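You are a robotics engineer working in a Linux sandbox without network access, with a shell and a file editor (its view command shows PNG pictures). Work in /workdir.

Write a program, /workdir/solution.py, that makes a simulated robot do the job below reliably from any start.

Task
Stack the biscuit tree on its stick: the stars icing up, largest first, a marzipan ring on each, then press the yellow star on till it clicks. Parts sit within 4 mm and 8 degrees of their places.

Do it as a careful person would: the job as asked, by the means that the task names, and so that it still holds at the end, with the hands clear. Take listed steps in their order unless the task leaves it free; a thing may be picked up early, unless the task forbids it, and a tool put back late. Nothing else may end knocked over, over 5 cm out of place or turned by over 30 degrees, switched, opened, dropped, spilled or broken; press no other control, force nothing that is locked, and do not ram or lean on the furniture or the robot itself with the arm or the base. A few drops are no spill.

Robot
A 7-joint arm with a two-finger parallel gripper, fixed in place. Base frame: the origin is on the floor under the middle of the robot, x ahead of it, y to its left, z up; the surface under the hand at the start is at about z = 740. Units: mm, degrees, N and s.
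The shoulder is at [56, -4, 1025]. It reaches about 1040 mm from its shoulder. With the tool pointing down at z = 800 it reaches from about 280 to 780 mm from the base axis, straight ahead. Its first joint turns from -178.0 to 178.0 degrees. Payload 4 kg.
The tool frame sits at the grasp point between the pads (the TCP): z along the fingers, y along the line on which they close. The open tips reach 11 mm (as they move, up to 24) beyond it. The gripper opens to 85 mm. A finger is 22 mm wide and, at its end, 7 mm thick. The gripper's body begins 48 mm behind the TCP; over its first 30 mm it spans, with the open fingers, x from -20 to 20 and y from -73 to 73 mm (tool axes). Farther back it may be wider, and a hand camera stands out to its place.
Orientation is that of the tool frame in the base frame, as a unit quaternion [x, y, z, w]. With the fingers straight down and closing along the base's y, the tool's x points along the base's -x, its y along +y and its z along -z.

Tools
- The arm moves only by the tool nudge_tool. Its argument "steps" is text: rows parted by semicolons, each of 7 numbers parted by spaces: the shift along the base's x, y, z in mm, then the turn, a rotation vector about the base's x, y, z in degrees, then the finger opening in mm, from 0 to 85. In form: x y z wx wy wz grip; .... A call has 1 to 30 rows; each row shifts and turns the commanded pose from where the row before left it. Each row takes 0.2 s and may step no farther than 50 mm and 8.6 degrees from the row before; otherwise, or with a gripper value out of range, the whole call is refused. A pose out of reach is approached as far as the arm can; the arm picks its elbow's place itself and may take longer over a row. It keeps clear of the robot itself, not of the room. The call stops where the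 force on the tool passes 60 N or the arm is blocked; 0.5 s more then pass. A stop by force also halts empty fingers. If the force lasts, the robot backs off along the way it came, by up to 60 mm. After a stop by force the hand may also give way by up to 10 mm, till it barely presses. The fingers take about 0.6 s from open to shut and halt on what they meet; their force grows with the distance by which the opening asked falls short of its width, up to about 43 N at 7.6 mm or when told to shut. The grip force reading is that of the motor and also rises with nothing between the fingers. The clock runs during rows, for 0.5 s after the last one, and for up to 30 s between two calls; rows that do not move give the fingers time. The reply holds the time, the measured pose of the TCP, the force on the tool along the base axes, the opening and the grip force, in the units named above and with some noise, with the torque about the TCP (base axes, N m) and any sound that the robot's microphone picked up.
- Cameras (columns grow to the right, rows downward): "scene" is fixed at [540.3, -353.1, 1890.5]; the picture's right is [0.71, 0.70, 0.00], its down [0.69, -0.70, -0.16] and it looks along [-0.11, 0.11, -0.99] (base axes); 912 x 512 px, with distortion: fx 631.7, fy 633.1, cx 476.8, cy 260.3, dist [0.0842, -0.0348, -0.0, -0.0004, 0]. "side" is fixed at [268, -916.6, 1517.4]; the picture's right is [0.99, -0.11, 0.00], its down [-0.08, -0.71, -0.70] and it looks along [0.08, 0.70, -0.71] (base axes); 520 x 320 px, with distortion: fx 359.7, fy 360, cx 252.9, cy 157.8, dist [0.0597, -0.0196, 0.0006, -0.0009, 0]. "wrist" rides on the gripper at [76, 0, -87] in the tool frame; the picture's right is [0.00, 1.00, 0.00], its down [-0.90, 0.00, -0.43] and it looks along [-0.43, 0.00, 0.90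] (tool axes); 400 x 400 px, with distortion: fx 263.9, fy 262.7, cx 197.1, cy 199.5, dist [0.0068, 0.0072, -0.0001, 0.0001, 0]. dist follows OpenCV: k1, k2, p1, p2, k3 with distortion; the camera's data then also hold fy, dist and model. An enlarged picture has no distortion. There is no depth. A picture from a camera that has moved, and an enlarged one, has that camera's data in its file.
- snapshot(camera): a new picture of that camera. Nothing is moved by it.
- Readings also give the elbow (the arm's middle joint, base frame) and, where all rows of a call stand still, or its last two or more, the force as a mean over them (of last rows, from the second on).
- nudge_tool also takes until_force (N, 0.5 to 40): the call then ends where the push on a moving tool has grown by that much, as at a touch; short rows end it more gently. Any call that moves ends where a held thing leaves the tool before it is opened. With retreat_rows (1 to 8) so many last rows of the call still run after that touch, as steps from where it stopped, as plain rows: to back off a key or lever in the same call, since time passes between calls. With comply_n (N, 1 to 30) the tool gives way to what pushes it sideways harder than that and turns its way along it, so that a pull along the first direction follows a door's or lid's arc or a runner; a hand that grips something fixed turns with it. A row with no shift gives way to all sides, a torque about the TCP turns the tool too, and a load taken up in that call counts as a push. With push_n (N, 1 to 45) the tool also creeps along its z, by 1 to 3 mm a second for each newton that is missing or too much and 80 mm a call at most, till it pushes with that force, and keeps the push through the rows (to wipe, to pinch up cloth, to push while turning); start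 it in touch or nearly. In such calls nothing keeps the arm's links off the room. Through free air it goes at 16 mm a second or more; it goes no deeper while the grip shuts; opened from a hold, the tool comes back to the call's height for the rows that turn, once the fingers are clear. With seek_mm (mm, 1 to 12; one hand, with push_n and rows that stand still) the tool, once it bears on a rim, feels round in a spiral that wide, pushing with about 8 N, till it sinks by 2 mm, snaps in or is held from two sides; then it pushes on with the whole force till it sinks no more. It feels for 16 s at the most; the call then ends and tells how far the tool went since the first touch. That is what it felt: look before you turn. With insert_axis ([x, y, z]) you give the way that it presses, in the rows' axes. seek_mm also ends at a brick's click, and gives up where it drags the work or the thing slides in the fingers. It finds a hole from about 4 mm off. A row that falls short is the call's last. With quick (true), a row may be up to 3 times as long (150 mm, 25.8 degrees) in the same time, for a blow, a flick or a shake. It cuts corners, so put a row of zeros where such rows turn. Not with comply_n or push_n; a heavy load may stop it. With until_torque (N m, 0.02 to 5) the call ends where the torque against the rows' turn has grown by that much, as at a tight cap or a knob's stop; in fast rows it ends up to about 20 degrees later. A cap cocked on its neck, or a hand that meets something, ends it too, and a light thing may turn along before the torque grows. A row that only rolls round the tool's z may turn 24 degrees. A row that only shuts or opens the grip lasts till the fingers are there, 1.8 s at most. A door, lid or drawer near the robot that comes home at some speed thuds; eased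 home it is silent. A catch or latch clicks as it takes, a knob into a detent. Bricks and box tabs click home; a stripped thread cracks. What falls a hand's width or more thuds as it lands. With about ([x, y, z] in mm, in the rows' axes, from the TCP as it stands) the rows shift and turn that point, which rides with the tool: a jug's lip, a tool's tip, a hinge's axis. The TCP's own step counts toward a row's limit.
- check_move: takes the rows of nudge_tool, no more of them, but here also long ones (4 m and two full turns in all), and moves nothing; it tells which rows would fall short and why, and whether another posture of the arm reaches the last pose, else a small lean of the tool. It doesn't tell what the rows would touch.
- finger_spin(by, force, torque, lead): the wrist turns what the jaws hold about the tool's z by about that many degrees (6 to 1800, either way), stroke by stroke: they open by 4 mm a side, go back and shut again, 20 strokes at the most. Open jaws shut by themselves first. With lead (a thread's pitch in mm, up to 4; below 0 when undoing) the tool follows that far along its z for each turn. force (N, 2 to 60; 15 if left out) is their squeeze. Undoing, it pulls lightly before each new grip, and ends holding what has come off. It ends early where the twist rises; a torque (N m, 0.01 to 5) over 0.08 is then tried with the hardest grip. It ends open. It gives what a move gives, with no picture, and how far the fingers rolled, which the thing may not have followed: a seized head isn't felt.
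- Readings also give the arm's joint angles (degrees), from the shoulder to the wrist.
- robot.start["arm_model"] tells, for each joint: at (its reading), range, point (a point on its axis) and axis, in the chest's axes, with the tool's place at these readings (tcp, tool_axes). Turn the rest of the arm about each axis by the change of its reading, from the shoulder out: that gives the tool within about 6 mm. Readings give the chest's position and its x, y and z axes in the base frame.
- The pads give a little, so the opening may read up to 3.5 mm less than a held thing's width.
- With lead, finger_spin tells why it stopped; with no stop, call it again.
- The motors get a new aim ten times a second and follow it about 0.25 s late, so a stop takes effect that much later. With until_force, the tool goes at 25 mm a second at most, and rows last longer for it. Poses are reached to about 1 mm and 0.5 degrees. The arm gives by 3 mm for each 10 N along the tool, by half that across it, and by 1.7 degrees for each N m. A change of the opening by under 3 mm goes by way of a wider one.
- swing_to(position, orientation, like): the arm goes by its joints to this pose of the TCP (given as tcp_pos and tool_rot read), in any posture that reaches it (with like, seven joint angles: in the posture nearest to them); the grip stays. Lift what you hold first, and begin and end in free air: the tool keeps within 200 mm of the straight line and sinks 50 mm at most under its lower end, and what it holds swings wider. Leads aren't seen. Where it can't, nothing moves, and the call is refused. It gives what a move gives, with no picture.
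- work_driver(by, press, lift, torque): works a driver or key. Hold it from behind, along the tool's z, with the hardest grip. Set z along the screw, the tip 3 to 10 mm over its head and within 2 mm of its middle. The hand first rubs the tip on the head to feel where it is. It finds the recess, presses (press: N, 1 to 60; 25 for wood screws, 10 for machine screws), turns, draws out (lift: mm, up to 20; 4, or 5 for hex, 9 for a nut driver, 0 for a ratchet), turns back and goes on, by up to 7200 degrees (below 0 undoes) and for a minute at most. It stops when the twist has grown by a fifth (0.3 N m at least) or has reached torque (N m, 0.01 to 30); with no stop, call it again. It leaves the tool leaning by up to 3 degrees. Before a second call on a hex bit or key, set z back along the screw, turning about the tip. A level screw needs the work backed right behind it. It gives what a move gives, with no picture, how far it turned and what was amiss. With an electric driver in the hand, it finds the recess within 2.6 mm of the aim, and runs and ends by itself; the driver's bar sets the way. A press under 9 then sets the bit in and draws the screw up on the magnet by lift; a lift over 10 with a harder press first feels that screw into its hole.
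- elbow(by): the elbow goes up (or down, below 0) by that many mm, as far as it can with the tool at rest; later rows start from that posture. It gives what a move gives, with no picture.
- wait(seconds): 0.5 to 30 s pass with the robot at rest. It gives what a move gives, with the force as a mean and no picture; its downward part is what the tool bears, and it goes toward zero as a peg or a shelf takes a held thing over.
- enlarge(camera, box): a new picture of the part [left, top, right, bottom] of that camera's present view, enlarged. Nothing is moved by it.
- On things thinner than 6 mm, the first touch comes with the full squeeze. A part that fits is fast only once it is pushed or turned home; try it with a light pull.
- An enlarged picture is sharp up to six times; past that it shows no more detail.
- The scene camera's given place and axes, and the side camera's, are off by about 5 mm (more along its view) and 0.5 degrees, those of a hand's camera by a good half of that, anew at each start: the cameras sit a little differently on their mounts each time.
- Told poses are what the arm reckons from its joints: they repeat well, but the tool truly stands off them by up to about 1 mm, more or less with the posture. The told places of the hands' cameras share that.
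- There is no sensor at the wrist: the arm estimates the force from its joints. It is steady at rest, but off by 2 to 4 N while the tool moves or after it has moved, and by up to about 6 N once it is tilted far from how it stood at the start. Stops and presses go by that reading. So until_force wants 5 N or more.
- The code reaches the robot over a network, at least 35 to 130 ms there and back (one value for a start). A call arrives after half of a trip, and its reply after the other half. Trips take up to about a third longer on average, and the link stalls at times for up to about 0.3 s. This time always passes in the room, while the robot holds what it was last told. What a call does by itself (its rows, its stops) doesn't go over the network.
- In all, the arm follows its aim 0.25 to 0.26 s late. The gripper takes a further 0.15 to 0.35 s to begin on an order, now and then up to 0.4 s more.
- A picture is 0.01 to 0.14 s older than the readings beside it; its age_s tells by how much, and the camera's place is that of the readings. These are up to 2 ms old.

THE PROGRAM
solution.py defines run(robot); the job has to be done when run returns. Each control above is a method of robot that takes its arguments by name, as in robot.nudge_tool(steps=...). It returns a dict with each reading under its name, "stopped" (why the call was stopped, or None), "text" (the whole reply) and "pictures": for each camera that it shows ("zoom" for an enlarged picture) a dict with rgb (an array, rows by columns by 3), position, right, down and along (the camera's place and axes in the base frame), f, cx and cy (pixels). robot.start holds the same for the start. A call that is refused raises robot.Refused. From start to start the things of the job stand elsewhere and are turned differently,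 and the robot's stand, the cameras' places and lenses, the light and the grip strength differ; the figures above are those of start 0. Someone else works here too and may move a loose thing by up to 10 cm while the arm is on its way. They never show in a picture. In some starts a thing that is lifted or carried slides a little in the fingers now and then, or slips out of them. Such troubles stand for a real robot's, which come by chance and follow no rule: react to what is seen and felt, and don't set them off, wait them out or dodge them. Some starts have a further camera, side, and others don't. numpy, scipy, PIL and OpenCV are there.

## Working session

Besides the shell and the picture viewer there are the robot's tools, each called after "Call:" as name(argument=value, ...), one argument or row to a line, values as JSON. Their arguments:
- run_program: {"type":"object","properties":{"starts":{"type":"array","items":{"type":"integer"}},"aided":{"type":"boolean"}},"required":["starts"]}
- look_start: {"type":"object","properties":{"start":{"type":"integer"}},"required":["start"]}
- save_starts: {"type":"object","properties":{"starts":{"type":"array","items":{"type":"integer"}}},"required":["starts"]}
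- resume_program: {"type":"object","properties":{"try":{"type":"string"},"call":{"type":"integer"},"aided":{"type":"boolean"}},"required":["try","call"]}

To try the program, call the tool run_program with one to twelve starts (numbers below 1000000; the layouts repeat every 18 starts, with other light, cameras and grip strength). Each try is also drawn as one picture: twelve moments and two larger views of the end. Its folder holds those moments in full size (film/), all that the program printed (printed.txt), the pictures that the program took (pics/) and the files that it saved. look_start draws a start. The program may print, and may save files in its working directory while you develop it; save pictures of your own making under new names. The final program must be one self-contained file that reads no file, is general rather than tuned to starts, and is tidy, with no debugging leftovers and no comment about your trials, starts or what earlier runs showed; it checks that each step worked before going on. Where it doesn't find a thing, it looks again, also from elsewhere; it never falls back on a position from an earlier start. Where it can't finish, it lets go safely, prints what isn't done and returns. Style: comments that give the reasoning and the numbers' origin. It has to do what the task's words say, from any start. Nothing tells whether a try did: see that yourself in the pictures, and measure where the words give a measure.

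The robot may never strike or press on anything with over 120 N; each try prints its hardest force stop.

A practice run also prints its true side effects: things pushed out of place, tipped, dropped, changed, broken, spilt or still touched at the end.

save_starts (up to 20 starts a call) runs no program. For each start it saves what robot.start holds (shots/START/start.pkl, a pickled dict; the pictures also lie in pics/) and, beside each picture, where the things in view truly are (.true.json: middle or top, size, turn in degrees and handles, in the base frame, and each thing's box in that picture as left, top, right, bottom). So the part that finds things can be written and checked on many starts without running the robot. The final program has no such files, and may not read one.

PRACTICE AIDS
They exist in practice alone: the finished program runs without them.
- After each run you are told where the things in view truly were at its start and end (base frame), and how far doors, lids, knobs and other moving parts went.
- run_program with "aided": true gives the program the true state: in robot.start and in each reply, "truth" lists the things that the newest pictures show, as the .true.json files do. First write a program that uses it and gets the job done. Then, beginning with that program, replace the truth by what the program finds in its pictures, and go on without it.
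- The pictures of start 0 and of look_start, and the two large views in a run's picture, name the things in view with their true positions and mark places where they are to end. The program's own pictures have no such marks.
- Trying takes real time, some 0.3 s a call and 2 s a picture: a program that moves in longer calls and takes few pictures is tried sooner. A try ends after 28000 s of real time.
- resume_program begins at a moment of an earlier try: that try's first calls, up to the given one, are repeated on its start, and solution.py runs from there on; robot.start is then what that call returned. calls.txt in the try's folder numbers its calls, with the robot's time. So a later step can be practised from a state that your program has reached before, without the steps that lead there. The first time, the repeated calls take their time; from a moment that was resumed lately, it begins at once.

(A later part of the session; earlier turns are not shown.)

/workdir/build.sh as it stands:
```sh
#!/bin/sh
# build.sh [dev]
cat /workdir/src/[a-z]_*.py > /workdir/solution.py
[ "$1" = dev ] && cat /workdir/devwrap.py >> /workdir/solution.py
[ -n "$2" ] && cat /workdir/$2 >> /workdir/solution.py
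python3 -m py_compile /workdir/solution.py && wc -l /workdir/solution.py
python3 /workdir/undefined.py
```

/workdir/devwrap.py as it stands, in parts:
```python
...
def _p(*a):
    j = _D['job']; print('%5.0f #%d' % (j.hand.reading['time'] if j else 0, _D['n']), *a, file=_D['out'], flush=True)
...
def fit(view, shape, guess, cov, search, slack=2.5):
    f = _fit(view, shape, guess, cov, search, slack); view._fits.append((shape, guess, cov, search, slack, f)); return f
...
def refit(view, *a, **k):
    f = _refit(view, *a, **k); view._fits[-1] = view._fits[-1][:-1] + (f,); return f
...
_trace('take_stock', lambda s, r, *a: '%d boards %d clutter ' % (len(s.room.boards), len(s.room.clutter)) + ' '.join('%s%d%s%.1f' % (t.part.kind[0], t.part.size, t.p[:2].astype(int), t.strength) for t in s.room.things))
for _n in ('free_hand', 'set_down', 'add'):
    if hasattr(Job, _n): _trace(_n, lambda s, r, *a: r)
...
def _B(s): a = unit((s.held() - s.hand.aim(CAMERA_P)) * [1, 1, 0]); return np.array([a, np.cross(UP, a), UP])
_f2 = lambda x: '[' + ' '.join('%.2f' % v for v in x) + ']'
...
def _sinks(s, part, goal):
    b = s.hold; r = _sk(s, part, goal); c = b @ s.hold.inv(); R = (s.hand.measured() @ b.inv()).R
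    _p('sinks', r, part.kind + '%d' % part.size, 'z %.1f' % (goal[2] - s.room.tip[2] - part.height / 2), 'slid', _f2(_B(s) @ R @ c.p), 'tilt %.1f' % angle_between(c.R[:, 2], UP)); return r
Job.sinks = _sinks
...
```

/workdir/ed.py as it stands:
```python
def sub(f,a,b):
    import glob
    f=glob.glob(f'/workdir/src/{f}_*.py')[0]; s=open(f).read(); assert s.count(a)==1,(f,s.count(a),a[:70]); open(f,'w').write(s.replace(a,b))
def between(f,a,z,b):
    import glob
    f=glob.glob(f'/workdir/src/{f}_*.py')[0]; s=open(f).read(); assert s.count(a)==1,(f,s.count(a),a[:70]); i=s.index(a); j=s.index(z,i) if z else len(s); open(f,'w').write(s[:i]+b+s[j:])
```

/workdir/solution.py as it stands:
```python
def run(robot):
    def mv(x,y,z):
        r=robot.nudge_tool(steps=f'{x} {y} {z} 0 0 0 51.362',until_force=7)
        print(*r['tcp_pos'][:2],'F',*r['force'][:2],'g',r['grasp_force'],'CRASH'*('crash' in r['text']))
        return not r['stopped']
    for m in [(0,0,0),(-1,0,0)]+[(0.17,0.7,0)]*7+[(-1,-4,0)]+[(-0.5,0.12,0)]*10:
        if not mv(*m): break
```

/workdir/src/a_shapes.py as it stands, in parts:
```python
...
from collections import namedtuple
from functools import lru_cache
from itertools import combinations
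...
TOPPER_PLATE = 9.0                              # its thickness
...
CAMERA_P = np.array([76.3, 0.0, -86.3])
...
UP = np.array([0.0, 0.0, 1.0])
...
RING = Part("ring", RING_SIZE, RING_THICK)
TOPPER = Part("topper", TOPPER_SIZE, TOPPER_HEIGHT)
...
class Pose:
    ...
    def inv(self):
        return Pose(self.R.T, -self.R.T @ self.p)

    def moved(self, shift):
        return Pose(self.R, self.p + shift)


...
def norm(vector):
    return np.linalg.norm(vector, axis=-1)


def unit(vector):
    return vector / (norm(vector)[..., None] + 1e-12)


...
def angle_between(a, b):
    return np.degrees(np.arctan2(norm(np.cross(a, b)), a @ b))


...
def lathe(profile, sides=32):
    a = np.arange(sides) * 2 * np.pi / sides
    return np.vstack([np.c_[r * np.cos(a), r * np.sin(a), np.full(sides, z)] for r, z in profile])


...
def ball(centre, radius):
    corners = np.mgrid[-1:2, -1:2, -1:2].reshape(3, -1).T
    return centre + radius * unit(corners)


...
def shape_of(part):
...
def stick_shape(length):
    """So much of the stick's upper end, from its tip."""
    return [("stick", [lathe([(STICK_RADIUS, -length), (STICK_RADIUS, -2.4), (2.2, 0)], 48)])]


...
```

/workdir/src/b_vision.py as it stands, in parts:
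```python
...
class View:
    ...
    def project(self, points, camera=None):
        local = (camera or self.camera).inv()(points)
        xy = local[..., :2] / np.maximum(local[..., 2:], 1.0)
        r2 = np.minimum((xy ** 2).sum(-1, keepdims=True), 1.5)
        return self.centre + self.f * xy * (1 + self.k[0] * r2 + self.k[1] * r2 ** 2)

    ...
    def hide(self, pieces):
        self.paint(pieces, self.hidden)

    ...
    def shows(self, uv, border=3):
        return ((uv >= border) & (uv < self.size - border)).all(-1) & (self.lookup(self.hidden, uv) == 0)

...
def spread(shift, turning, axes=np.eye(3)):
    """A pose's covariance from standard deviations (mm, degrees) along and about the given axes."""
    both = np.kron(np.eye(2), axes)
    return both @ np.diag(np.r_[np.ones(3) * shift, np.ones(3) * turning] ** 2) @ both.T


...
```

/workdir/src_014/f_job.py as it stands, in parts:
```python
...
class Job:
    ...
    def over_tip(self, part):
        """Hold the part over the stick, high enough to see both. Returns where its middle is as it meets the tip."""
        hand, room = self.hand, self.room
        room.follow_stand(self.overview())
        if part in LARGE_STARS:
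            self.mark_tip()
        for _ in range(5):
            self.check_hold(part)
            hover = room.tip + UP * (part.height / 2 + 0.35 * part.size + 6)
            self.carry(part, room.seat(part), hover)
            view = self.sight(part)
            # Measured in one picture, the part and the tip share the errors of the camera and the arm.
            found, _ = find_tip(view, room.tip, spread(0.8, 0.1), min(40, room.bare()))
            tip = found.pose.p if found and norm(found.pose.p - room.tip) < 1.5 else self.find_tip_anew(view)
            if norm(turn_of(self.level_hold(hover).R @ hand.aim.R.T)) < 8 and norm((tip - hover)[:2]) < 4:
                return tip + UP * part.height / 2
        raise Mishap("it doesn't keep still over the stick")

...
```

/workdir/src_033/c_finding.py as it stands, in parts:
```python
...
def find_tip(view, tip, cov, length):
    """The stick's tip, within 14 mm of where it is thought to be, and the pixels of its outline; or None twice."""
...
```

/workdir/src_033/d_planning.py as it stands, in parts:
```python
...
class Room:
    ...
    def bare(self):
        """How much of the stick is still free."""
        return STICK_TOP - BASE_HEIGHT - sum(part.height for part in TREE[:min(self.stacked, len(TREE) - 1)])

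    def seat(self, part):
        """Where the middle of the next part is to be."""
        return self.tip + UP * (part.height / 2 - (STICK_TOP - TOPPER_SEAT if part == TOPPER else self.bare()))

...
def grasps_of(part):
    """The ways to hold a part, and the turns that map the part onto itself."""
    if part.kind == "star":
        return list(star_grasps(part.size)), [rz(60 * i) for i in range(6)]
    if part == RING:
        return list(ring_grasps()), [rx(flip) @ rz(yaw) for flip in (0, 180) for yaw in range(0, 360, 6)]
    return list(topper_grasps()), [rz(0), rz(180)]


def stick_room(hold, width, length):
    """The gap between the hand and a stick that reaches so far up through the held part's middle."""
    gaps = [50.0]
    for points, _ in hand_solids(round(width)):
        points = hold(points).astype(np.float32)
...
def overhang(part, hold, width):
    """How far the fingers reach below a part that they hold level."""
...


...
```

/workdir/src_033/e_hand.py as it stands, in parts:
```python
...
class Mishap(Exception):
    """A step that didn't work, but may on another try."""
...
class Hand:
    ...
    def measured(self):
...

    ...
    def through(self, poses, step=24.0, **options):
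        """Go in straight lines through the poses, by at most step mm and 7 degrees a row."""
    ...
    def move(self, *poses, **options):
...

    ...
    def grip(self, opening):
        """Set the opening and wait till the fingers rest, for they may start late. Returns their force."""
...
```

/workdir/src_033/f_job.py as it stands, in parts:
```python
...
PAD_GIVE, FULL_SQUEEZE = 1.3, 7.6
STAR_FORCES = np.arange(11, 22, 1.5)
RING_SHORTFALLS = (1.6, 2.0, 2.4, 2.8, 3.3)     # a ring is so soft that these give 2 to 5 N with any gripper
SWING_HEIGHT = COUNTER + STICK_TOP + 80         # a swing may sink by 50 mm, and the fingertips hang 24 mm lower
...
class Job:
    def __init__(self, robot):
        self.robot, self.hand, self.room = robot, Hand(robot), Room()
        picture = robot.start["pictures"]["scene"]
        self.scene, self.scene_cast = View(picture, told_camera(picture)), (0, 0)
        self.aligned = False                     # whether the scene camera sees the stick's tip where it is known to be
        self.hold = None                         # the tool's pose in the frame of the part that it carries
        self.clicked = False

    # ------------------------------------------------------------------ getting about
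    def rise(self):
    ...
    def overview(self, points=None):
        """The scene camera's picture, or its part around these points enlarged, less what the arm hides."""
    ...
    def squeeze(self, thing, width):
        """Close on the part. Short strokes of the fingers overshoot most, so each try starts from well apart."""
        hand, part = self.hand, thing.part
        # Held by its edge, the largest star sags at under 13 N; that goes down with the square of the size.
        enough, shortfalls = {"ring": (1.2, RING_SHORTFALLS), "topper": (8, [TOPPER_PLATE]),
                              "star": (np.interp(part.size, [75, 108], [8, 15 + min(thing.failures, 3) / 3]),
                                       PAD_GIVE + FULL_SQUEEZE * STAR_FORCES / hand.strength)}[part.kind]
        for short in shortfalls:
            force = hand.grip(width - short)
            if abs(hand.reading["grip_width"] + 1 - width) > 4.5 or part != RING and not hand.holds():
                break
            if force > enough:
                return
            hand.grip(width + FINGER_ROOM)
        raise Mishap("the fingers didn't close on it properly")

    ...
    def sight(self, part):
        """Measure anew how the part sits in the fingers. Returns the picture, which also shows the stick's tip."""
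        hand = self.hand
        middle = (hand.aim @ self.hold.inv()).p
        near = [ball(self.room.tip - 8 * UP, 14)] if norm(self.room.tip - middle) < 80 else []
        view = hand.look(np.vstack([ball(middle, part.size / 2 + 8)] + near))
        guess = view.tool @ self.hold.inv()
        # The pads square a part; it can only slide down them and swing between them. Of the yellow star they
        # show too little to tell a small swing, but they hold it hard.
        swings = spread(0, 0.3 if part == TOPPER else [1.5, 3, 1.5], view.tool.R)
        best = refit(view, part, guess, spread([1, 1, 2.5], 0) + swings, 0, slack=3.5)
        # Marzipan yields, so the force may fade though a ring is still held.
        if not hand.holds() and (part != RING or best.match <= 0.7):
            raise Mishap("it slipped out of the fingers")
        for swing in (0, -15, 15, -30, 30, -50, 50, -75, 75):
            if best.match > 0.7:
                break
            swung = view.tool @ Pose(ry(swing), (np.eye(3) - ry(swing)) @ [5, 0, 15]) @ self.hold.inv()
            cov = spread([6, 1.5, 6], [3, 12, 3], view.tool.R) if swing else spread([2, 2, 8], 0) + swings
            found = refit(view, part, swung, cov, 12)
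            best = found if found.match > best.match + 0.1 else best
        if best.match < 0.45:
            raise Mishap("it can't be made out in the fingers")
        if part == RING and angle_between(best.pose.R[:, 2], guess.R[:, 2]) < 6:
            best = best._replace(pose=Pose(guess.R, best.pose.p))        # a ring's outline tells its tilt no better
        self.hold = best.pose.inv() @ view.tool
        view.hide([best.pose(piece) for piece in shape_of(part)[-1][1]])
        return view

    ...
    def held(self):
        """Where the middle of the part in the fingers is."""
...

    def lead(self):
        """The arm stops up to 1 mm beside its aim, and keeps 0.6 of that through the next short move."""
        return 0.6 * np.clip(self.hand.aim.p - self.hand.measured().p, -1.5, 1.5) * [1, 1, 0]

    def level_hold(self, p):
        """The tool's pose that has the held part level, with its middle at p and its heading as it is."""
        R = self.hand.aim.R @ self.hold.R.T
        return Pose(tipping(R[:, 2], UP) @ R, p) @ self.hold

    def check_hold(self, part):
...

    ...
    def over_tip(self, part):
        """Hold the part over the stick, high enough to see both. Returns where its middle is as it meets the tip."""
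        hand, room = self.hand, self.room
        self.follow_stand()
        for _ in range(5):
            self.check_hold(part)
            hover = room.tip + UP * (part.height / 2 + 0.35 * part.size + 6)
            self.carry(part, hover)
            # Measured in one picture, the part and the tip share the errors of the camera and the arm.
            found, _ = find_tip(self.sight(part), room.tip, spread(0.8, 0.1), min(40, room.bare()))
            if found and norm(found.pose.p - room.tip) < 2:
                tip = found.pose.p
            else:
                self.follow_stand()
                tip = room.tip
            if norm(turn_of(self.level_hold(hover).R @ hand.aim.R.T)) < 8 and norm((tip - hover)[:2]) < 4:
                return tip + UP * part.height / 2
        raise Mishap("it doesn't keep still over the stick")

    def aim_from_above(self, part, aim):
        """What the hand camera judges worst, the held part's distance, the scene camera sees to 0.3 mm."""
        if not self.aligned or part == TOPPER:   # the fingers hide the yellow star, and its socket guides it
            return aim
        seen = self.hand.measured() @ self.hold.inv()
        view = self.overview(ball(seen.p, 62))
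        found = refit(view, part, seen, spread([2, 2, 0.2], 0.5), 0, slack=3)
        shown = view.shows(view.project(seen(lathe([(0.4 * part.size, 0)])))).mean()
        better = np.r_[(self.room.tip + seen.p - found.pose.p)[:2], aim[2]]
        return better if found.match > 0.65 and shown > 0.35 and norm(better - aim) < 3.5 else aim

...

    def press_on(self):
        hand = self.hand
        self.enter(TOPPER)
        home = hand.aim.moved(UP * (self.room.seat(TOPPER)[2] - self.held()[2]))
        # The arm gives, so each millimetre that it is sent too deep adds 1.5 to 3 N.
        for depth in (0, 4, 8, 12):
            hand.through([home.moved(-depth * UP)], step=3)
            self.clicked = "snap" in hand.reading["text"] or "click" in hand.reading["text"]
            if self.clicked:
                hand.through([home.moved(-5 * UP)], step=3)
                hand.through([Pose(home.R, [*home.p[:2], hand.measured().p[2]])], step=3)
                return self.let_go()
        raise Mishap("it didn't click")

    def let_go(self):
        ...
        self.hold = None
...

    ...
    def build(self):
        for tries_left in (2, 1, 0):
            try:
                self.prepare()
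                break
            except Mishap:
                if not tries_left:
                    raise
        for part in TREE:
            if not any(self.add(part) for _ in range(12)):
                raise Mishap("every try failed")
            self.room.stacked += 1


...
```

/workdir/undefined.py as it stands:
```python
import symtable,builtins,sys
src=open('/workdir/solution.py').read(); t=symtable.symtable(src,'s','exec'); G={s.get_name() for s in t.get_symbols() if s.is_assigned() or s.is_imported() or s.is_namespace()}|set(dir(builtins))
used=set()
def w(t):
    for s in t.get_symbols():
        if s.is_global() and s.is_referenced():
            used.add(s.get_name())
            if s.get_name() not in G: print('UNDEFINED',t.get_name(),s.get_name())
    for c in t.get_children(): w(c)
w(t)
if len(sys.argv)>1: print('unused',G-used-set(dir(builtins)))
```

```bash
cd /workdir && head -22 src/a_shapes.py && python3 - <<'E'
from ed import *
between('f','    def lead(self):','    def level_hold(self, p):','')
sub('f','''        self.hold = None                         # the tool's pose in the frame of the part that it carries
''','''        self.hold = None                         # the tool's pose in the frame of the part that it carries
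        self.lead = np.zeros(3)                  # how far beside a place the arm is to be aimed
        self.misses = 0                          # how often the part whose turn it is has missed the stick
''')
sub('f','''        self.hold = best.pose.inv() @ view.tool
        view.hide([best.pose(piece) for piece in shape_of(part)[-1][1]])
''','''        self.hold = best.pose.inv() @ view.tool
''')
sub('f','''            found, _ = find_tip(self.sight(part), room.tip, spread(0.8, 0.1), min(40, room.bare()))
''','''            view = self.sight(part)
            view.hide([(view.tool @ self.hold.inv())(piece) for piece in shape_of(part)[-1][1]])
            found, _ = find_tip(view, room.tip, spread(0.8, 0.1), min(40, room.bare()))
''')
between('f','    def aim_from_above(self, part, aim):','    def press_on(self):','''    def away(self):
        """The level direction from the hand camera to the held part."""
        return unit((self.held() - self.hand.aim(CAMERA_P)) * [1, 1, 0])

    def aim_from_above(self, part, aim):
        """What the hand camera judges worst, the held part's distance, the scene camera sees to 0.3 mm."""
        if part == TOPPER:                       # the fingers hide the yellow star, and its socket guides it
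            return aim
        away = self.away()
        aim = aim + 0.75 * away                  # by so much the hand camera overrates that distance as a rule
        if not self.aligned:
            return aim
        seen = self.hand.measured() @ self.hold.inv()
        view = self.overview(ball(seen.p, 62))
        found = refit(view, part, seen, spread([2, 2, 0.2], 0.5), 0, slack=3)
        shown = view.shows(view.project(seen(lathe([(0.4 * part.size, 0)])))).mean()
        change = (self.room.tip + seen.p - found.pose.p - aim) * [1, 1, 0]
        if found.match < 0.65 or shown < 0.35 or norm(change) > 2.5:
            return aim
        # The hand camera is good to 0.2 mm across its view and 0.45 mm along it; the two count accordingly.
        return aim + 0.3 * change + 0.4 * away * (change @ away)

    def steer(self, goal):
        """Lower the held part, level, till its middle is at a place. Returns whether the arm felt nothing.

        The arm stops up to 1 mm beside its aim, and much alike in moves that follow each other."""
        free = self.hand.through([self.level_hold(goal + self.lead)], step=5, until_force=7)
        self.lead = np.clip(self.lead + (goal - self.held()) * [1, 1, 0] / 3, -1, 1)
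        return free

    def sinks(self, part, goal):
        """Lower the part to a place. Returns whether it went freely, and the picture that tells so.

        A part that is held up gives in the fingers long before the arm feels anything."""
        before, free, view = self.hold, self.steer(goal), self.sight(part)
        change = before @ self.hold.inv()
        # The tip's cone tilts a ring by up to 15 degrees as it guides it; a ring that has missed tilts by over 25.
        return free and change.p[2] < 0.8 and angle_between(change.R[:, 2], UP) < (16 if part == RING else 7), view

    def enter(self, part):
        """Put the part's hole, which has 0.8 mm of play, over the stick's tip. Returns where it was aimed."""
        for _ in range(6):
            start, self.lead = self.over_tip(part), np.zeros(3)
            self.steer(start + 6 * UP)
            self.sight(part)
            self.check_hold(part)
            farther = (0, 0, 1, -1, 0, 2, -2)[self.misses % 7]           # after two misses, try nearer and farther
            start = self.aim_from_above(part, start) + farther * self.away()
            for height in (2.5, -1):
                self.steer(start + height * UP)
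            if self.sinks(part, start - 5.5 * UP)[0]:                    # 2.5 mm past the tip's cone
                return start
            self.misses += 1
            self.hand.move(self.hand.aim.moved(20 * UP), step=6)
        raise Mishap("it doesn't go on the stick")

    def ease_down(self, part, aim, end):
        """A gripped star cracks if the stick bears on it with a few newtons, so centre it anew after each stride."""
        stride, setbacks = 6, 0
        while self.held()[2] - stride > end + 4:
            self.check_hold(part)
            aim = np.r_[aim[:2], self.held()[2] - stride]
            free, view = self.sinks(part, aim)
            stride, setbacks = min(stride + 4, 16) if free else 3, setbacks + (not free)
            if setbacks > 3:
                raise Mishap("it rubs on the stick")
            above = min(self.room.tip[2] - aim[2], 50)
            stick = fit(view, stick_shape(above - part.height / 2), Pose(p=aim + above * UP), spread([1, 1, 0.3], 0.1), 0)
            across = np.cross(UP, self.away())
            if stick.match > 0.55 and abs((stick.pose.p - aim) @ across) < 1.5:
                aim = aim + 0.6 * across * ((stick.pose.p - aim) @ across)
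        self.steer(np.r_[aim[:2], end])

    def thread(self, part):
        hand = self.hand
        aim = self.enter(part)
        end = self.room.seat(part)[2] + 1 + overhang(part, self.hold, hand.reading["grip_width"])
        if part == RING:                         # the stick levels a ring, and the hand follows its lower face
            tool = hand.aim.moved((hand.aim.R @ self.hold.R[2]) * [-1, -1, 0] * part.height / 2)
            hand.through([tool.moved(-2 * UP), tool.moved(UP * (end - self.held()[2]))], step=5, until_force=7)
        else:
            with suppress(Mishap):               # pulling it back would crack it; let go, it slides to its seat
                self.ease_down(part, aim, end)
        self.let_go()

''')
sub('f','''            self.room.stacked += 1
''','''            self.room.stacked, self.misses = self.room.stacked + 1, 0
''')
between('f','        # Held by its edge, the largest star sags','            if force > enough:','''        if part.kind == "star":
            # Held by its edge, the largest star sags at under 13 N; that goes down with the square of the size.
            enough = np.interp(part.size, [75, 108], [8, 14 + min(thing.failures, 4) / 2])
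            shortfalls = PAD_GIVE + FULL_SQUEEZE * (enough + np.arange(-3, 8, 1.5)) / hand.strength
        else:
            enough, shortfalls = (1.2, RING_SHORTFALLS) if part == RING else (8, [TOPPER_PLATE])
        for short in shortfalls:
            force = hand.grip(width - short)
            if abs(hand.reading["grip_width"] + 1 - width) > 4.5:
                break
''')
sub('f','STAR_FORCES = np.arange(11, 22, 1.5)\n','')
sub('a','from functools import','from contextlib import suppress\nfrom functools import')
E
python3 - <<'E'
s=open('/workdir/devwrap.py').read()
s=s.replace("_p('sinks', r, part","_p('sinks', r[0], part").replace("'tilt %.1f' % angle_between(c.R[:, 2], UP)); return r","'tilt %.1f' % angle_between(c.R[:, 2], UP), 'off', _f2(_B(s) @ (s.held() - goal)), 'aim', _f2(_B(s) @ (goal - s.room.tip))); return r")
s=s.replace("for _n in ('free_hand', 'set_down', 'add'):","for _n in ('free_hand', 'set_down', 'add', 'ease_down'):")
open('/workdir/devwrap.py','w').write(s)
E
sed -i 's/\[0-9\]\*/&/' show.sh; ./build.sh dev && python3 undefined.py 1; grep -n "def squeeze" -A20 src/f_job.py
```

```text
"""Stack the biscuit tree: seven stars, largest first, a marzipan ring on each, then the yellow star.

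Every part is found in the overview, measured with the hand camera by fitting its outline, taken with the
hand leaning so that the stick can pass the gripper's body, measured again in the fingers, threaded, lowered
to its seat and looked at there. Units are mm, degrees and N. A pose is a rotation R and a position p.
"""
from collections import namedtuple
from functools import lru_cache
from itertools import combinations

import cv2
import numpy as np
from scipy.linalg import block_diag
from scipy.optimize import least_squares
from scipy.spatial.transform import Rotation

# ---------------------------------------------------------------------------------------------- sizes
# The things' sizes are measured from enlarged pictures; the counter's height is the given one.
COUNTER = 740.0
BOARD = np.array([290.0, 220.0, 18.0])
BOARD_RIM = 5.0                                 # the wood that shows around the paper
BASE_RADIUS, BASE_HEIGHT = 70.0, 20.0
1879 /workdir/solution.py
unused set()
244:    def squeeze(self, thing, width):
245-        """Close on the part. Short strokes of the fingers overshoot most, so each try starts from well apart."""
246-        hand, part = self.hand, thing.part
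247-        if part.kind == "star":
248-            # Held by its edge, the largest star sags at under 13 N; that goes down with the square of the size.
249-            enough = np.interp(part.size, [75, 108], [8, 14 + min(thing.failures, 4) / 2])
250-            shortfalls = PAD_GIVE + FULL_SQUEEZE * (enough + np.arange(-3, 8, 1.5)) / hand.strength
251-        else:
252-            enough, shortfalls = (1.2, RING_SHORTFALLS) if part == RING else (8, [TOPPER_PLATE])
253-        for short in shortfalls:
254-            force = hand.grip(width - short)
255-            if abs(hand.reading["grip_width"] + 1 - width) > 4.5:
256-                break
257-            if force > enough:
258-                return
259-            hand.grip(width + FINGER_ROOM)
260-        raise Mishap("the fingers didn't close on it properly")
261-
262-    def reach_for(self, thing, found):
263-        """Plan a grasp, go over it and measure the part again from there. Returns the Grasp and the part's pose."""
264-        hand, part = self.hand, thing.part
```

```bash
cd /workdir && python3 - <<'E'
from ed import *
sub('f','''            above = min(self.room.tip[2] - aim[2], 50)
            stick = fit(view, stick_shape(above - part.height / 2), Pose(p=aim + above * UP), spread([1, 1, 0.3], 0.1), 0)
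            across = np.cross(UP, self.away())
            if stick.match > 0.55 and abs((stick.pose.p - aim) @ across) < 1.5:
                aim = aim + 0.6 * across * ((stick.pose.p - aim) @ across)
''','''            aim = aim + 0.6 * self.towards_stick(view, aim + UP * part.height / 2)
''')
sub('f','''    def ease_down(self, part, aim, end):''','''    def towards_stick(self, view, point):
        """The step across the view from a point to the stick, as told by the piece of stick above it."""
        length, across = min(self.room.tip[2] - point[2], 45), np.cross(UP, self.away())
        if length < 7:
            return np.zeros(3)
        found = fit(view, stick_shape(length), Pose(p=point + length * UP), spread([1, 1, 0.3], 0.1), 0)
        step = (found.pose.p - point) @ across
        return across * step * (found.match > 0.55 and abs(step) < 1.5)

    def ease_down(self, part, aim, end):''')
E
./build.sh dev && python3 undefined.py 1
```

```text
1884 /workdir/solution.py
unused set()
```

Call:
run_program(
  starts=[39,47,101,102,103,104,105,106],
)

```text
start 39: the program ran to its end; ended at 814 s after 640 calls; force stops 0; side effects: none; picture: runs/036_start39/film.png
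truly, at the start (base frame, mm): tree stand middle [625.0, -100.0, 834.0], turned -126.0 degrees; star biscuit middle [779.0, -10.0, 763.0], turned -134.0 degrees; marzipan ring middle [647.0, 197.0, 746.0], turned -90.0 degrees; star biscuit middle [512.0, 7.0, 745.0], turned 142.0 degrees; marzipan ring middle [466.0, -88.0, 746.0], turned 140.0 degrees; star biscuit middle [473.0, -296.0, 763.0], turned 144.0 degrees; marzipan ring middle [730.0, 204.0, 764.0], turned -55.0 degrees; star biscuit middle [846.0, 174.0, 755.0], turned -48.0 degrees; marzipan ring middle [672.0, -224.0, 746.0], turned 103.0 degrees; star biscuit middle [302.0, -338.0, 763.0], turned -148.0 degrees; marzipan ring middle [242.0, -182.0, 746.0], turned -38.0 degrees; star biscuit middle [684.0, 98.0, 763.0], turned -145.0 degrees; marzipan ring middle [345.0, -252.0, 764.0], turned 73.0 degrees; star biscuit middle [868.0, -103.0, 745.0], turned 77.0 degrees; marzipan ring middle [426.0, -377.0, 764.0], turned 36.0 degrees; sugar star middle [608.0, -342.0, 763.0], turned -146.0 degrees
truly, at the end (base frame, mm): tree stand middle [625.0, -100.0, 834.0], turned -126.0 degrees; star biscuit middle [626.0, -100.0, 765.0], turned -165.0 degrees; marzipan ring middle [626.0, -101.0, 907.0], turned -152.0 degrees; star biscuit middle [626.0, -99.0, 787.0], turned 105.0 degrees; marzipan ring middle [626.0, -101.0, 776.0], turned -14.0 degrees; star biscuit middle [626.0, -100.0, 809.0], turned 150.0 degrees; marzipan ring middle [626.0, -100.0, 819.0], turned -80.0 degrees; star biscuit middle [625.0, -101.0, 830.0], turned -31.0 degrees; marzipan ring middle [626.0, -101.0, 798.0], turned -4.0 degrees; star biscuit middle [625.0, -100.0, 852.0], turned 105.0 degrees; marzipan ring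 middle [625.0, -101.0, 885.0], turned 135.0 degrees; star biscuit middle [625.0, -99.0, 874.0], turned -165.0 degrees; marzipan ring middle [626.0, -101.0, 841.0], turned 169.0 degrees; star biscuit middle [625.0, -101.0, 896.0], turned 60.0 degrees; marzipan ring middle [625.0, -101.0, 863.0], turned 86.0 degrees; sugar star middle [625.0, -100.0, 939.0], turned 135.0 degrees
stacked 15 real 664 cpu 50

start 47: the program ran to its end; ended at 857 s after 637 calls; force stops 0; side effects: none; picture: runs/036_start47/film.png
truly, at the start (base frame, mm): tree stand middle [579.0, -183.0, 834.0], turned -132.0 degrees; star biscuit middle [488.0, -40.0, 745.0], turned -50.0 degrees; marzipan ring middle [685.0, 37.0, 764.0], turned 123.0 degrees; star biscuit middle [213.0, -394.0, 755.0], turned 135.0 degrees; marzipan ring middle [987.0, -5.0, 746.0], turned -11.0 degrees; star biscuit middle [504.0, -399.0, 763.0], turned 141.0 degrees; marzipan ring middle [379.0, -88.0, 746.0], turned 64.0 degrees; star biscuit middle [870.0, -53.0, 763.0], turned -44.0 degrees; marzipan ring middle [290.0, -220.0, 764.0], turned -139.0 degrees; star biscuit middle [303.0, -468.0, 759.0], turned 124.0 degrees; marzipan ring middle [419.0, -487.0, 746.0], turned -82.0 degrees; star biscuit middle [773.0, 138.0, 755.0], turned -103.0 degrees; marzipan ring middle [368.0, -201.0, 764.0], turned -81.0 degrees; star biscuit middle [441.0, -150.0, 745.0], turned -57.0 degrees; marzipan ring middle [182.0, -267.0, 746.0], turned -67.0 degrees; sugar star middle [361.0, -416.0, 781.0], turned -79.0 degrees
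truly, at the end (base frame, mm): tree stand middle [579.0, -183.0, 834.0], turned -132.0 degrees; star biscuit middle [579.0, -183.0, 765.0], turned -15.0 degrees; marzipan ring middle [579.0, -183.0, 819.0], turned 66.0 degrees; star biscuit middle [579.0, -183.0, 787.0], turned -15.0 degrees; marzipan ring middle [579.0, -183.0, 907.0], turned -141.0 degrees; star biscuit middle [580.0, -183.0, 809.0], turned 164.0 degrees; marzipan ring middle [580.0, -183.0, 776.0], turned -152.0 degrees; star biscuit middle [579.0, -183.0, 830.0], turned -105.0 degrees; marzipan ring middle [580.0, -183.0, 841.0], turned 22.0 degrees; star biscuit middle [579.0, -182.0, 852.0], turned 0.0 degrees; marzipan ring middle [579.0, -183.0, 885.0], turned -130.0 degrees; star biscuit middle [580.0, -182.0, 874.0], turned 105.0 degrees; marzipan ring middle [579.0, -183.0, 798.0], turned 75.0 degrees; star biscuit middle [579.0, -183.0, 896.0], turned 105.0 degrees; marzipan ring middle [579.0, -184.0, 863.0], turned 34.0 degrees; sugar star middle [579.0, -183.0, 939.0], turned 60.0 degrees
stacked 15 real 673 cpu 54

start 101: the program ran to its end; ended at 892 s after 714 calls; force stops 0; side effects: none; picture: runs/036_start101/film.png
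truly, at the start (base frame, mm): tree stand middle [579.0, -183.0, 834.0], turned -132.0 degrees; star biscuit middle [488.0, -40.0, 745.0], turned -50.0 degrees; marzipan ring middle [685.0, 37.0, 764.0], turned 123.0 degrees; star biscuit middle [213.0, -394.0, 755.0], turned 135.0 degrees; marzipan ring middle [987.0, -5.0, 746.0], turned -11.0 degrees; star biscuit middle [504.0, -399.0, 763.0], turned 141.0 degrees; marzipan ring middle [379.0, -88.0, 746.0], turned 64.0 degrees; star biscuit middle [870.0, -53.0, 763.0], turned -44.0 degrees; marzipan ring middle [290.0, -220.0, 764.0], turned -139.0 degrees; star biscuit middle [303.0, -468.0, 759.0], turned 124.0 degrees; marzipan ring middle [419.0, -487.0, 746.0], turned -82.0 degrees; star biscuit middle [773.0, 138.0, 755.0], turned -103.0 degrees; marzipan ring middle [368.0, -201.0, 764.0], turned -81.0 degrees; star biscuit middle [441.0, -150.0, 745.0], turned -57.0 degrees; marzipan ring middle [182.0, -267.0, 746.0], turned -67.0 degrees; sugar star middle [361.0, -416.0, 781.0], turned -79.0 degrees
truly, at the end (base frame, mm): tree stand middle [579.0, -183.0, 834.0], turned -132.0 degrees; star biscuit middle [579.0, -182.0, 765.0], turned -15.0 degrees; marzipan ring middle [579.0, -183.0, 776.0], turned 114.0 degrees; star biscuit middle [580.0, -183.0, 787.0], turned 135.0 degrees; marzipan ring middle [580.0, -183.0, 863.0], turned -98.0 degrees; star biscuit middle [580.0, -183.0, 809.0], turned 165.0 degrees; marzipan ring middle [579.0, -184.0, 841.0], turned 127.0 degrees; star biscuit middle [579.0, -183.0, 830.0], turned -105.0 degrees; marzipan ring middle [579.0, -183.0, 798.0], turned 80.0 degrees; star biscuit middle [579.0, -182.0, 852.0], turned 61.0 degrees; marzipan ring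 middle [580.0, -184.0, 885.0], turned -82.0 degrees; star biscuit middle [579.0, -183.0, 874.0], turned 134.0 degrees; marzipan ring middle [580.0, -183.0, 819.0], turned 133.0 degrees; star biscuit middle [579.0, -183.0, 896.0], turned 150.0 degrees; marzipan ring middle [579.0, -183.0, 907.0], turned 103.0 degrees; sugar star middle [579.0, -183.0, 939.0], turned 120.0 degrees
stacked 15 real 694 cpu 48

start 102: the program ran to its end; ended at 851 s after 660 calls; force stops 0; side effects: none; picture: runs/036_start102/film.png
truly, at the start (base frame, mm): tree stand middle [542.0, -258.0, 834.0], turned -134.0 degrees; star biscuit middle [677.0, -348.0, 745.0], turned -129.0 degrees; marzipan ring middle [682.0, -127.0, 764.0], turned 129.0 degrees; star biscuit middle [314.0, -405.0, 763.0], turned -113.0 degrees; marzipan ring middle [355.0, -154.0, 746.0], turned 75.0 degrees; star biscuit middle [516.0, -503.0, 745.0], turned -94.0 degrees; marzipan ring middle [647.0, 119.0, 746.0], turned 82.0 degrees; star biscuit middle [752.0, -202.0, 763.0], turned -93.0 degrees; marzipan ring middle [561.0, -113.0, 746.0], turned -12.0 degrees; star biscuit middle [377.0, -553.0, 763.0], turned 67.0 degrees; marzipan ring middle [253.0, -258.0, 746.0], turned -167.0 degrees; star biscuit middle [748.0, 92.0, 745.0], turned 131.0 degrees; marzipan ring middle [486.0, -102.0, 746.0], turned -48.0 degrees; star biscuit middle [846.0, 13.0, 745.0], turned -76.0 degrees; marzipan ring middle [177.0, -330.0, 746.0], turned 164.0 degrees; sugar star middle [500.0, -141.0, 763.0], turned 52.0 degrees
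truly, at the end (base frame, mm): tree stand middle [542.0, -258.0, 834.0], turned -134.0 degrees; star biscuit middle [542.0, -258.0, 765.0], turned -105.0 degrees; marzipan ring middle [542.0, -258.0, 776.0], turned 133.0 degrees; star biscuit middle [542.0, -258.0, 787.0], turned -120.0 degrees; marzipan ring middle [542.0, -258.0, 841.0], turned 151.0 degrees; star biscuit middle [542.0, -257.0, 809.0], turned -120.0 degrees; marzipan ring middle [542.0, -258.0, 907.0], turned -107.0 degrees; star biscuit middle [541.0, -258.0, 830.0], turned -105.0 degrees; marzipan ring middle [541.0, -257.0, 819.0], turned 43.0 degrees; star biscuit middle [542.0, -258.0, 852.0], turned 105.0 degrees; marzipan ring middle [542.0, -258.0, 863.0], turned -14.0 degrees; star biscuit middle [541.0, -258.0, 874.0], turned 15.0 degrees; marzipan ring middle [542.0, -258.0, 798.0], turned -53.0 degrees; star biscuit middle [542.0, -258.0, 896.0], turned 164.0 degrees; marzipan ring middle [541.0, -257.0, 885.0], turned -41.0 degrees; sugar star middle [542.0, -258.0, 939.0], turned 105.0 degrees
stacked 15 real 668 cpu 47

start 103: the program ran to its end; ended at 843 s after 626 calls; force stops 0; side effects: none; picture: runs/036_start103/film.png
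truly, at the start (base frame, mm): tree stand middle [441.0, 270.0, 834.0], turned -46.0 degrees; star biscuit middle [351.0, 495.0, 763.0], turned 39.0 degrees; marzipan ring middle [73.0, 415.0, 746.0], turned 40.0 degrees; star biscuit middle [605.0, 35.0, 763.0], turned -42.0 degrees; marzipan ring middle [420.0, 575.0, 746.0], turned -121.0 degrees; star biscuit middle [617.0, 230.0, 763.0], turned -28.0 degrees; marzipan ring middle [389.0, 653.0, 746.0], turned -35.0 degrees; star biscuit middle [170.0, 549.0, 756.0], turned -81.0 degrees; marzipan ring middle [502.0, 2.0, 764.0], turned 163.0 degrees; star biscuit middle [708.0, 151.0, 763.0], turned -151.0 degrees; marzipan ring middle [646.0, -81.0, 746.0], turned 46.0 degrees; star biscuit middle [330.0, 341.0, 758.0], turned 54.0 degrees; marzipan ring middle [687.0, -26.0, 746.0], turned -76.0 degrees; star biscuit middle [323.0, 165.0, 745.0], turned -178.0 degrees; marzipan ring middle [762.0, 88.0, 746.0], turned 120.0 degrees; sugar star middle [516.0, 416.0, 763.0], turned -126.0 degrees
truly, at the end (base frame, mm): tree stand middle [441.0, 270.0, 834.0], turned -46.0 degrees; star biscuit middle [441.0, 270.0, 765.0], turned 30.0 degrees; marzipan ring middle [441.0, 270.0, 863.0], turned -59.0 degrees; star biscuit middle [442.0, 270.0, 787.0], turned -15.0 degrees; marzipan ring middle [441.0, 270.0, 907.0], turned 175.0 degrees; star biscuit middle [441.0, 270.0, 809.0], turned -30.0 degrees; marzipan ring middle [441.0, 270.0, 885.0], turned -43.0 degrees; star biscuit middle [441.0, 270.0, 830.0], turned -89.0 degrees; marzipan ring middle [441.0, 270.0, 776.0], turned 168.0 degrees; star biscuit middle [440.0, 271.0, 852.0], turned -120.0 degrees; marzipan ring middle [442.0, 270.0, 841.0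], turned 77.0 degrees; star biscuit middle [441.0, 270.0, 874.0], turned 45.0 degrees; marzipan ring middle [441.0, 271.0, 819.0], turned -39.0 degrees; star biscuit middle [442.0, 269.0, 896.0], turned 150.0 degrees; marzipan ring middle [442.0, 270.0, 798.0], turned 147.0 degrees; sugar star middle [441.0, 270.0, 939.0], turned -30.0 degrees
stacked 15 real 683 cpu 47

start 104: the program ran to its end; ended at 790 s after 616 calls; force stops 0; side effects: none; picture: runs/036_start104/film.png
truly, at the start (base frame, mm): tree stand middle [569.0, -273.0, 834.0], turned -137.0 degrees; star biscuit middle [756.0, -364.0, 745.0], turned 36.0 degrees; marzipan ring middle [721.0, 133.0, 746.0], turned 13.0 degrees; star biscuit middle [340.0, -498.0, 763.0], turned 75.0 degrees; marzipan ring middle [749.0, 98.0, 746.0], turned 116.0 degrees; star biscuit middle [608.0, -497.0, 755.0], turned -57.0 degrees; marzipan ring middle [646.0, -47.0, 764.0], turned -18.0 degrees; star biscuit middle [815.0, -65.0, 763.0], turned -158.0 degrees; marzipan ring middle [288.0, -317.0, 746.0], turned -6.0 degrees; star biscuit middle [414.0, -595.0, 763.0], turned 62.0 degrees; marzipan ring middle [455.0, -223.0, 746.0], turned 52.0 degrees; star biscuit middle [540.0, -86.0, 745.0], turned 126.0 degrees; marzipan ring middle [315.0, -195.0, 746.0], turned 93.0 degrees; star biscuit middle [943.0, -156.0, 745.0], turned -158.0 degrees; marzipan ring middle [192.0, -424.0, 746.0], turned 24.0 degrees; sugar star middle [458.0, -318.0, 781.0], turned 98.0 degrees
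truly, at the end (base frame, mm): tree stand middle [569.0, -273.0, 834.0], turned -137.0 degrees; star biscuit middle [569.0, -273.0, 765.0], turned 60.0 degrees; marzipan ring middle [569.0, -273.0, 907.0], turned 9.0 degrees; star biscuit middle [569.0, -273.0, 787.0], turned 120.0 degrees; marzipan ring middle [568.0, -274.0, 885.0], turned 123.0 degrees; star biscuit middle [569.0, -273.0, 809.0], turned 1.0 degrees; marzipan ring middle [569.0, -273.0, 798.0], turned -174.0 degrees; star biscuit middle [569.0, -273.0, 830.0], turned -165.0 degrees; marzipan ring middle [569.0, -273.0, 841.0], turned 152.0 degrees; star biscuit middle [570.0, -273.0, 852.0], turned 0.0 degrees; marzipan ring middle [568.0, -273.0, 776.0], turned 93.0 degrees; star biscuit middle [569.0, -274.0, 874.0], turned -165.0 degrees; marzipan ring middle [569.0, -273.0, 819.0], turned -167.0 degrees; star biscuit middle [569.0, -274.0, 896.0], turned 120.0 degrees; marzipan ring middle [569.0, -274.0, 863.0], turned 121.0 degrees; sugar star middle [569.0, -273.0, 939.0], turned -75.0 degrees
stacked 15 real 643 cpu 44

start 105: the program ran to its end; ended at 912 s after 703 calls; force stops 0; side effects: none; picture: runs/036_start105/film.png
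truly, at the start (base frame, mm): tree stand middle [460.0, -155.0, 834.0], turned 46.0 degrees; star biscuit middle [624.0, -78.0, 763.0], turned -31.0 degrees; marzipan ring middle [894.0, -153.0, 746.0], turned -131.0 degrees; star biscuit middle [296.0, -524.0, 755.0], turned 136.0 degrees; marzipan ring middle [836.0, -34.0, 764.0], turned 115.0 degrees; star biscuit middle [552.0, -521.0, 756.0], turned 60.0 degrees; marzipan ring middle [648.0, -364.0, 746.0], turned -100.0 degrees; star biscuit middle [785.0, -258.0, 745.0], turned 25.0 degrees; marzipan ring middle [166.0, -380.0, 746.0], turned 110.0 degrees; star biscuit middle [415.0, -478.0, 763.0], turned 93.0 degrees; marzipan ring middle [269.0, -335.0, 746.0], turned -54.0 degrees; star biscuit middle [595.0, -244.0, 745.0], turned 64.0 degrees; marzipan ring middle [570.0, -369.0, 746.0], turned -144.0 degrees; star biscuit middle [656.0, 79.0, 763.0], turned -150.0 degrees; marzipan ring middle [392.0, -280.0, 764.0], turned -15.0 degrees; sugar star middle [348.0, -430.0, 781.0], turned -75.0 degrees
truly, at the end (base frame, mm): tree stand middle [460.0, -155.0, 834.0], turned 46.0 degrees; star biscuit middle [461.0, -155.0, 765.0], turned 120.0 degrees; marzipan ring middle [460.0, -156.0, 885.0], turned 148.0 degrees; star biscuit middle [459.0, -155.0, 787.0], turned 150.0 degrees; marzipan ring middle [459.0, -156.0, 841.0], turned -47.0 degrees; star biscuit middle [460.0, -155.0, 809.0], turned -134.0 degrees; marzipan ring middle [460.0, -155.0, 798.0], turned 112.0 degrees; star biscuit middle [460.0, -155.0, 830.0], turned -165.0 degrees; marzipan ring middle [460.0, -156.0, 863.0], turned -67.0 degrees; star biscuit middle [460.0, -155.0, 852.0], turned 105.0 degrees; marzipan ring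 middle [460.0, -155.0, 907.0], turned -133.0 degrees; star biscuit middle [460.0, -155.0, 874.0], turned 30.0 degrees; marzipan ring middle [459.0, -156.0, 819.0], turned -157.0 degrees; star biscuit middle [460.0, -155.0, 896.0], turned 150.0 degrees; marzipan ring middle [459.0, -155.0, 776.0], turned 23.0 degrees; sugar star middle [460.0, -155.0, 939.0], turned 45.0 degrees
stacked 15 real 706 cpu 49

start 106: the program ran to its end; ended at 824 s after 642 calls; force stops 0; side effects: none; picture: runs/036_start106/film.png
truly, at the start (base frame, mm): tree stand middle [576.0, -322.0, 834.0], turned -135.0 degrees; star biscuit middle [723.0, -164.0, 763.0], turned 50.0 degrees; marzipan ring middle [530.0, -199.0, 751.0], turned 103.0 degrees; star biscuit middle [435.0, -474.0, 763.0], turned 55.0 degrees; marzipan ring middle [663.0, -113.0, 764.0], turned -17.0 degrees; star biscuit middle [592.0, -514.0, 755.0], turned -114.0 degrees; marzipan ring middle [544.0, -41.0, 746.0], turned -155.0 degrees; star biscuit middle [817.0, -31.0, 745.0], turned -134.0 degrees; marzipan ring middle [525.0, -437.0, 764.0], turned 83.0 degrees; star biscuit middle [314.0, -607.0, 745.0], turned -34.0 degrees; marzipan ring middle [526.0, -586.0, 746.0], turned 74.0 degrees; star biscuit middle [885.0, -251.0, 745.0], turned -74.0 degrees; marzipan ring middle [328.0, -512.0, 764.0], turned 9.0 degrees; star biscuit middle [440.0, -208.0, 745.0], turned -53.0 degrees; marzipan ring middle [491.0, -262.0, 746.0], turned -71.0 degrees; sugar star middle [246.0, -525.0, 763.0], turned 177.0 degrees
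truly, at the end (base frame, mm): tree stand middle [576.0, -322.0, 834.0], turned -135.0 degrees; star biscuit middle [576.0, -322.0, 765.0], turned 0.0 degrees; marzipan ring middle [576.0, -322.0, 798.0], turned -21.0 degrees; star biscuit middle [576.0, -321.0, 787.0], turned 60.0 degrees; marzipan ring middle [576.0, -322.0, 841.0], turned -60.0 degrees; star biscuit middle [577.0, -321.0, 809.0], turned -120.0 degrees; marzipan ring middle [577.0, -322.0, 907.0], turned -46.0 degrees; star biscuit middle [576.0, -322.0, 830.0], turned 180.0 degrees; marzipan ring middle [576.0, -321.0, 776.0], turned 83.0 degrees; star biscuit middle [577.0, -321.0, 852.0], turned -14.0 degrees; marzipan ring middle [575.0, -322.0, 863.0], turned 72.0 degrees; star biscuit middle [575.0, -322.0, 874.0], turned -15.0 degrees; marzipan ring middle [576.0, -322.0, 885.0], turned -6.0 degrees; star biscuit middle [576.0, -321.0, 896.0], turned 12.0 degrees; marzipan ring middle [576.0, -322.0, 819.0], turned -58.0 degrees; sugar star middle [576.0, -322.0, 939.0], turned -179.0 degrees
stacked 15 real 636 cpu 49
```

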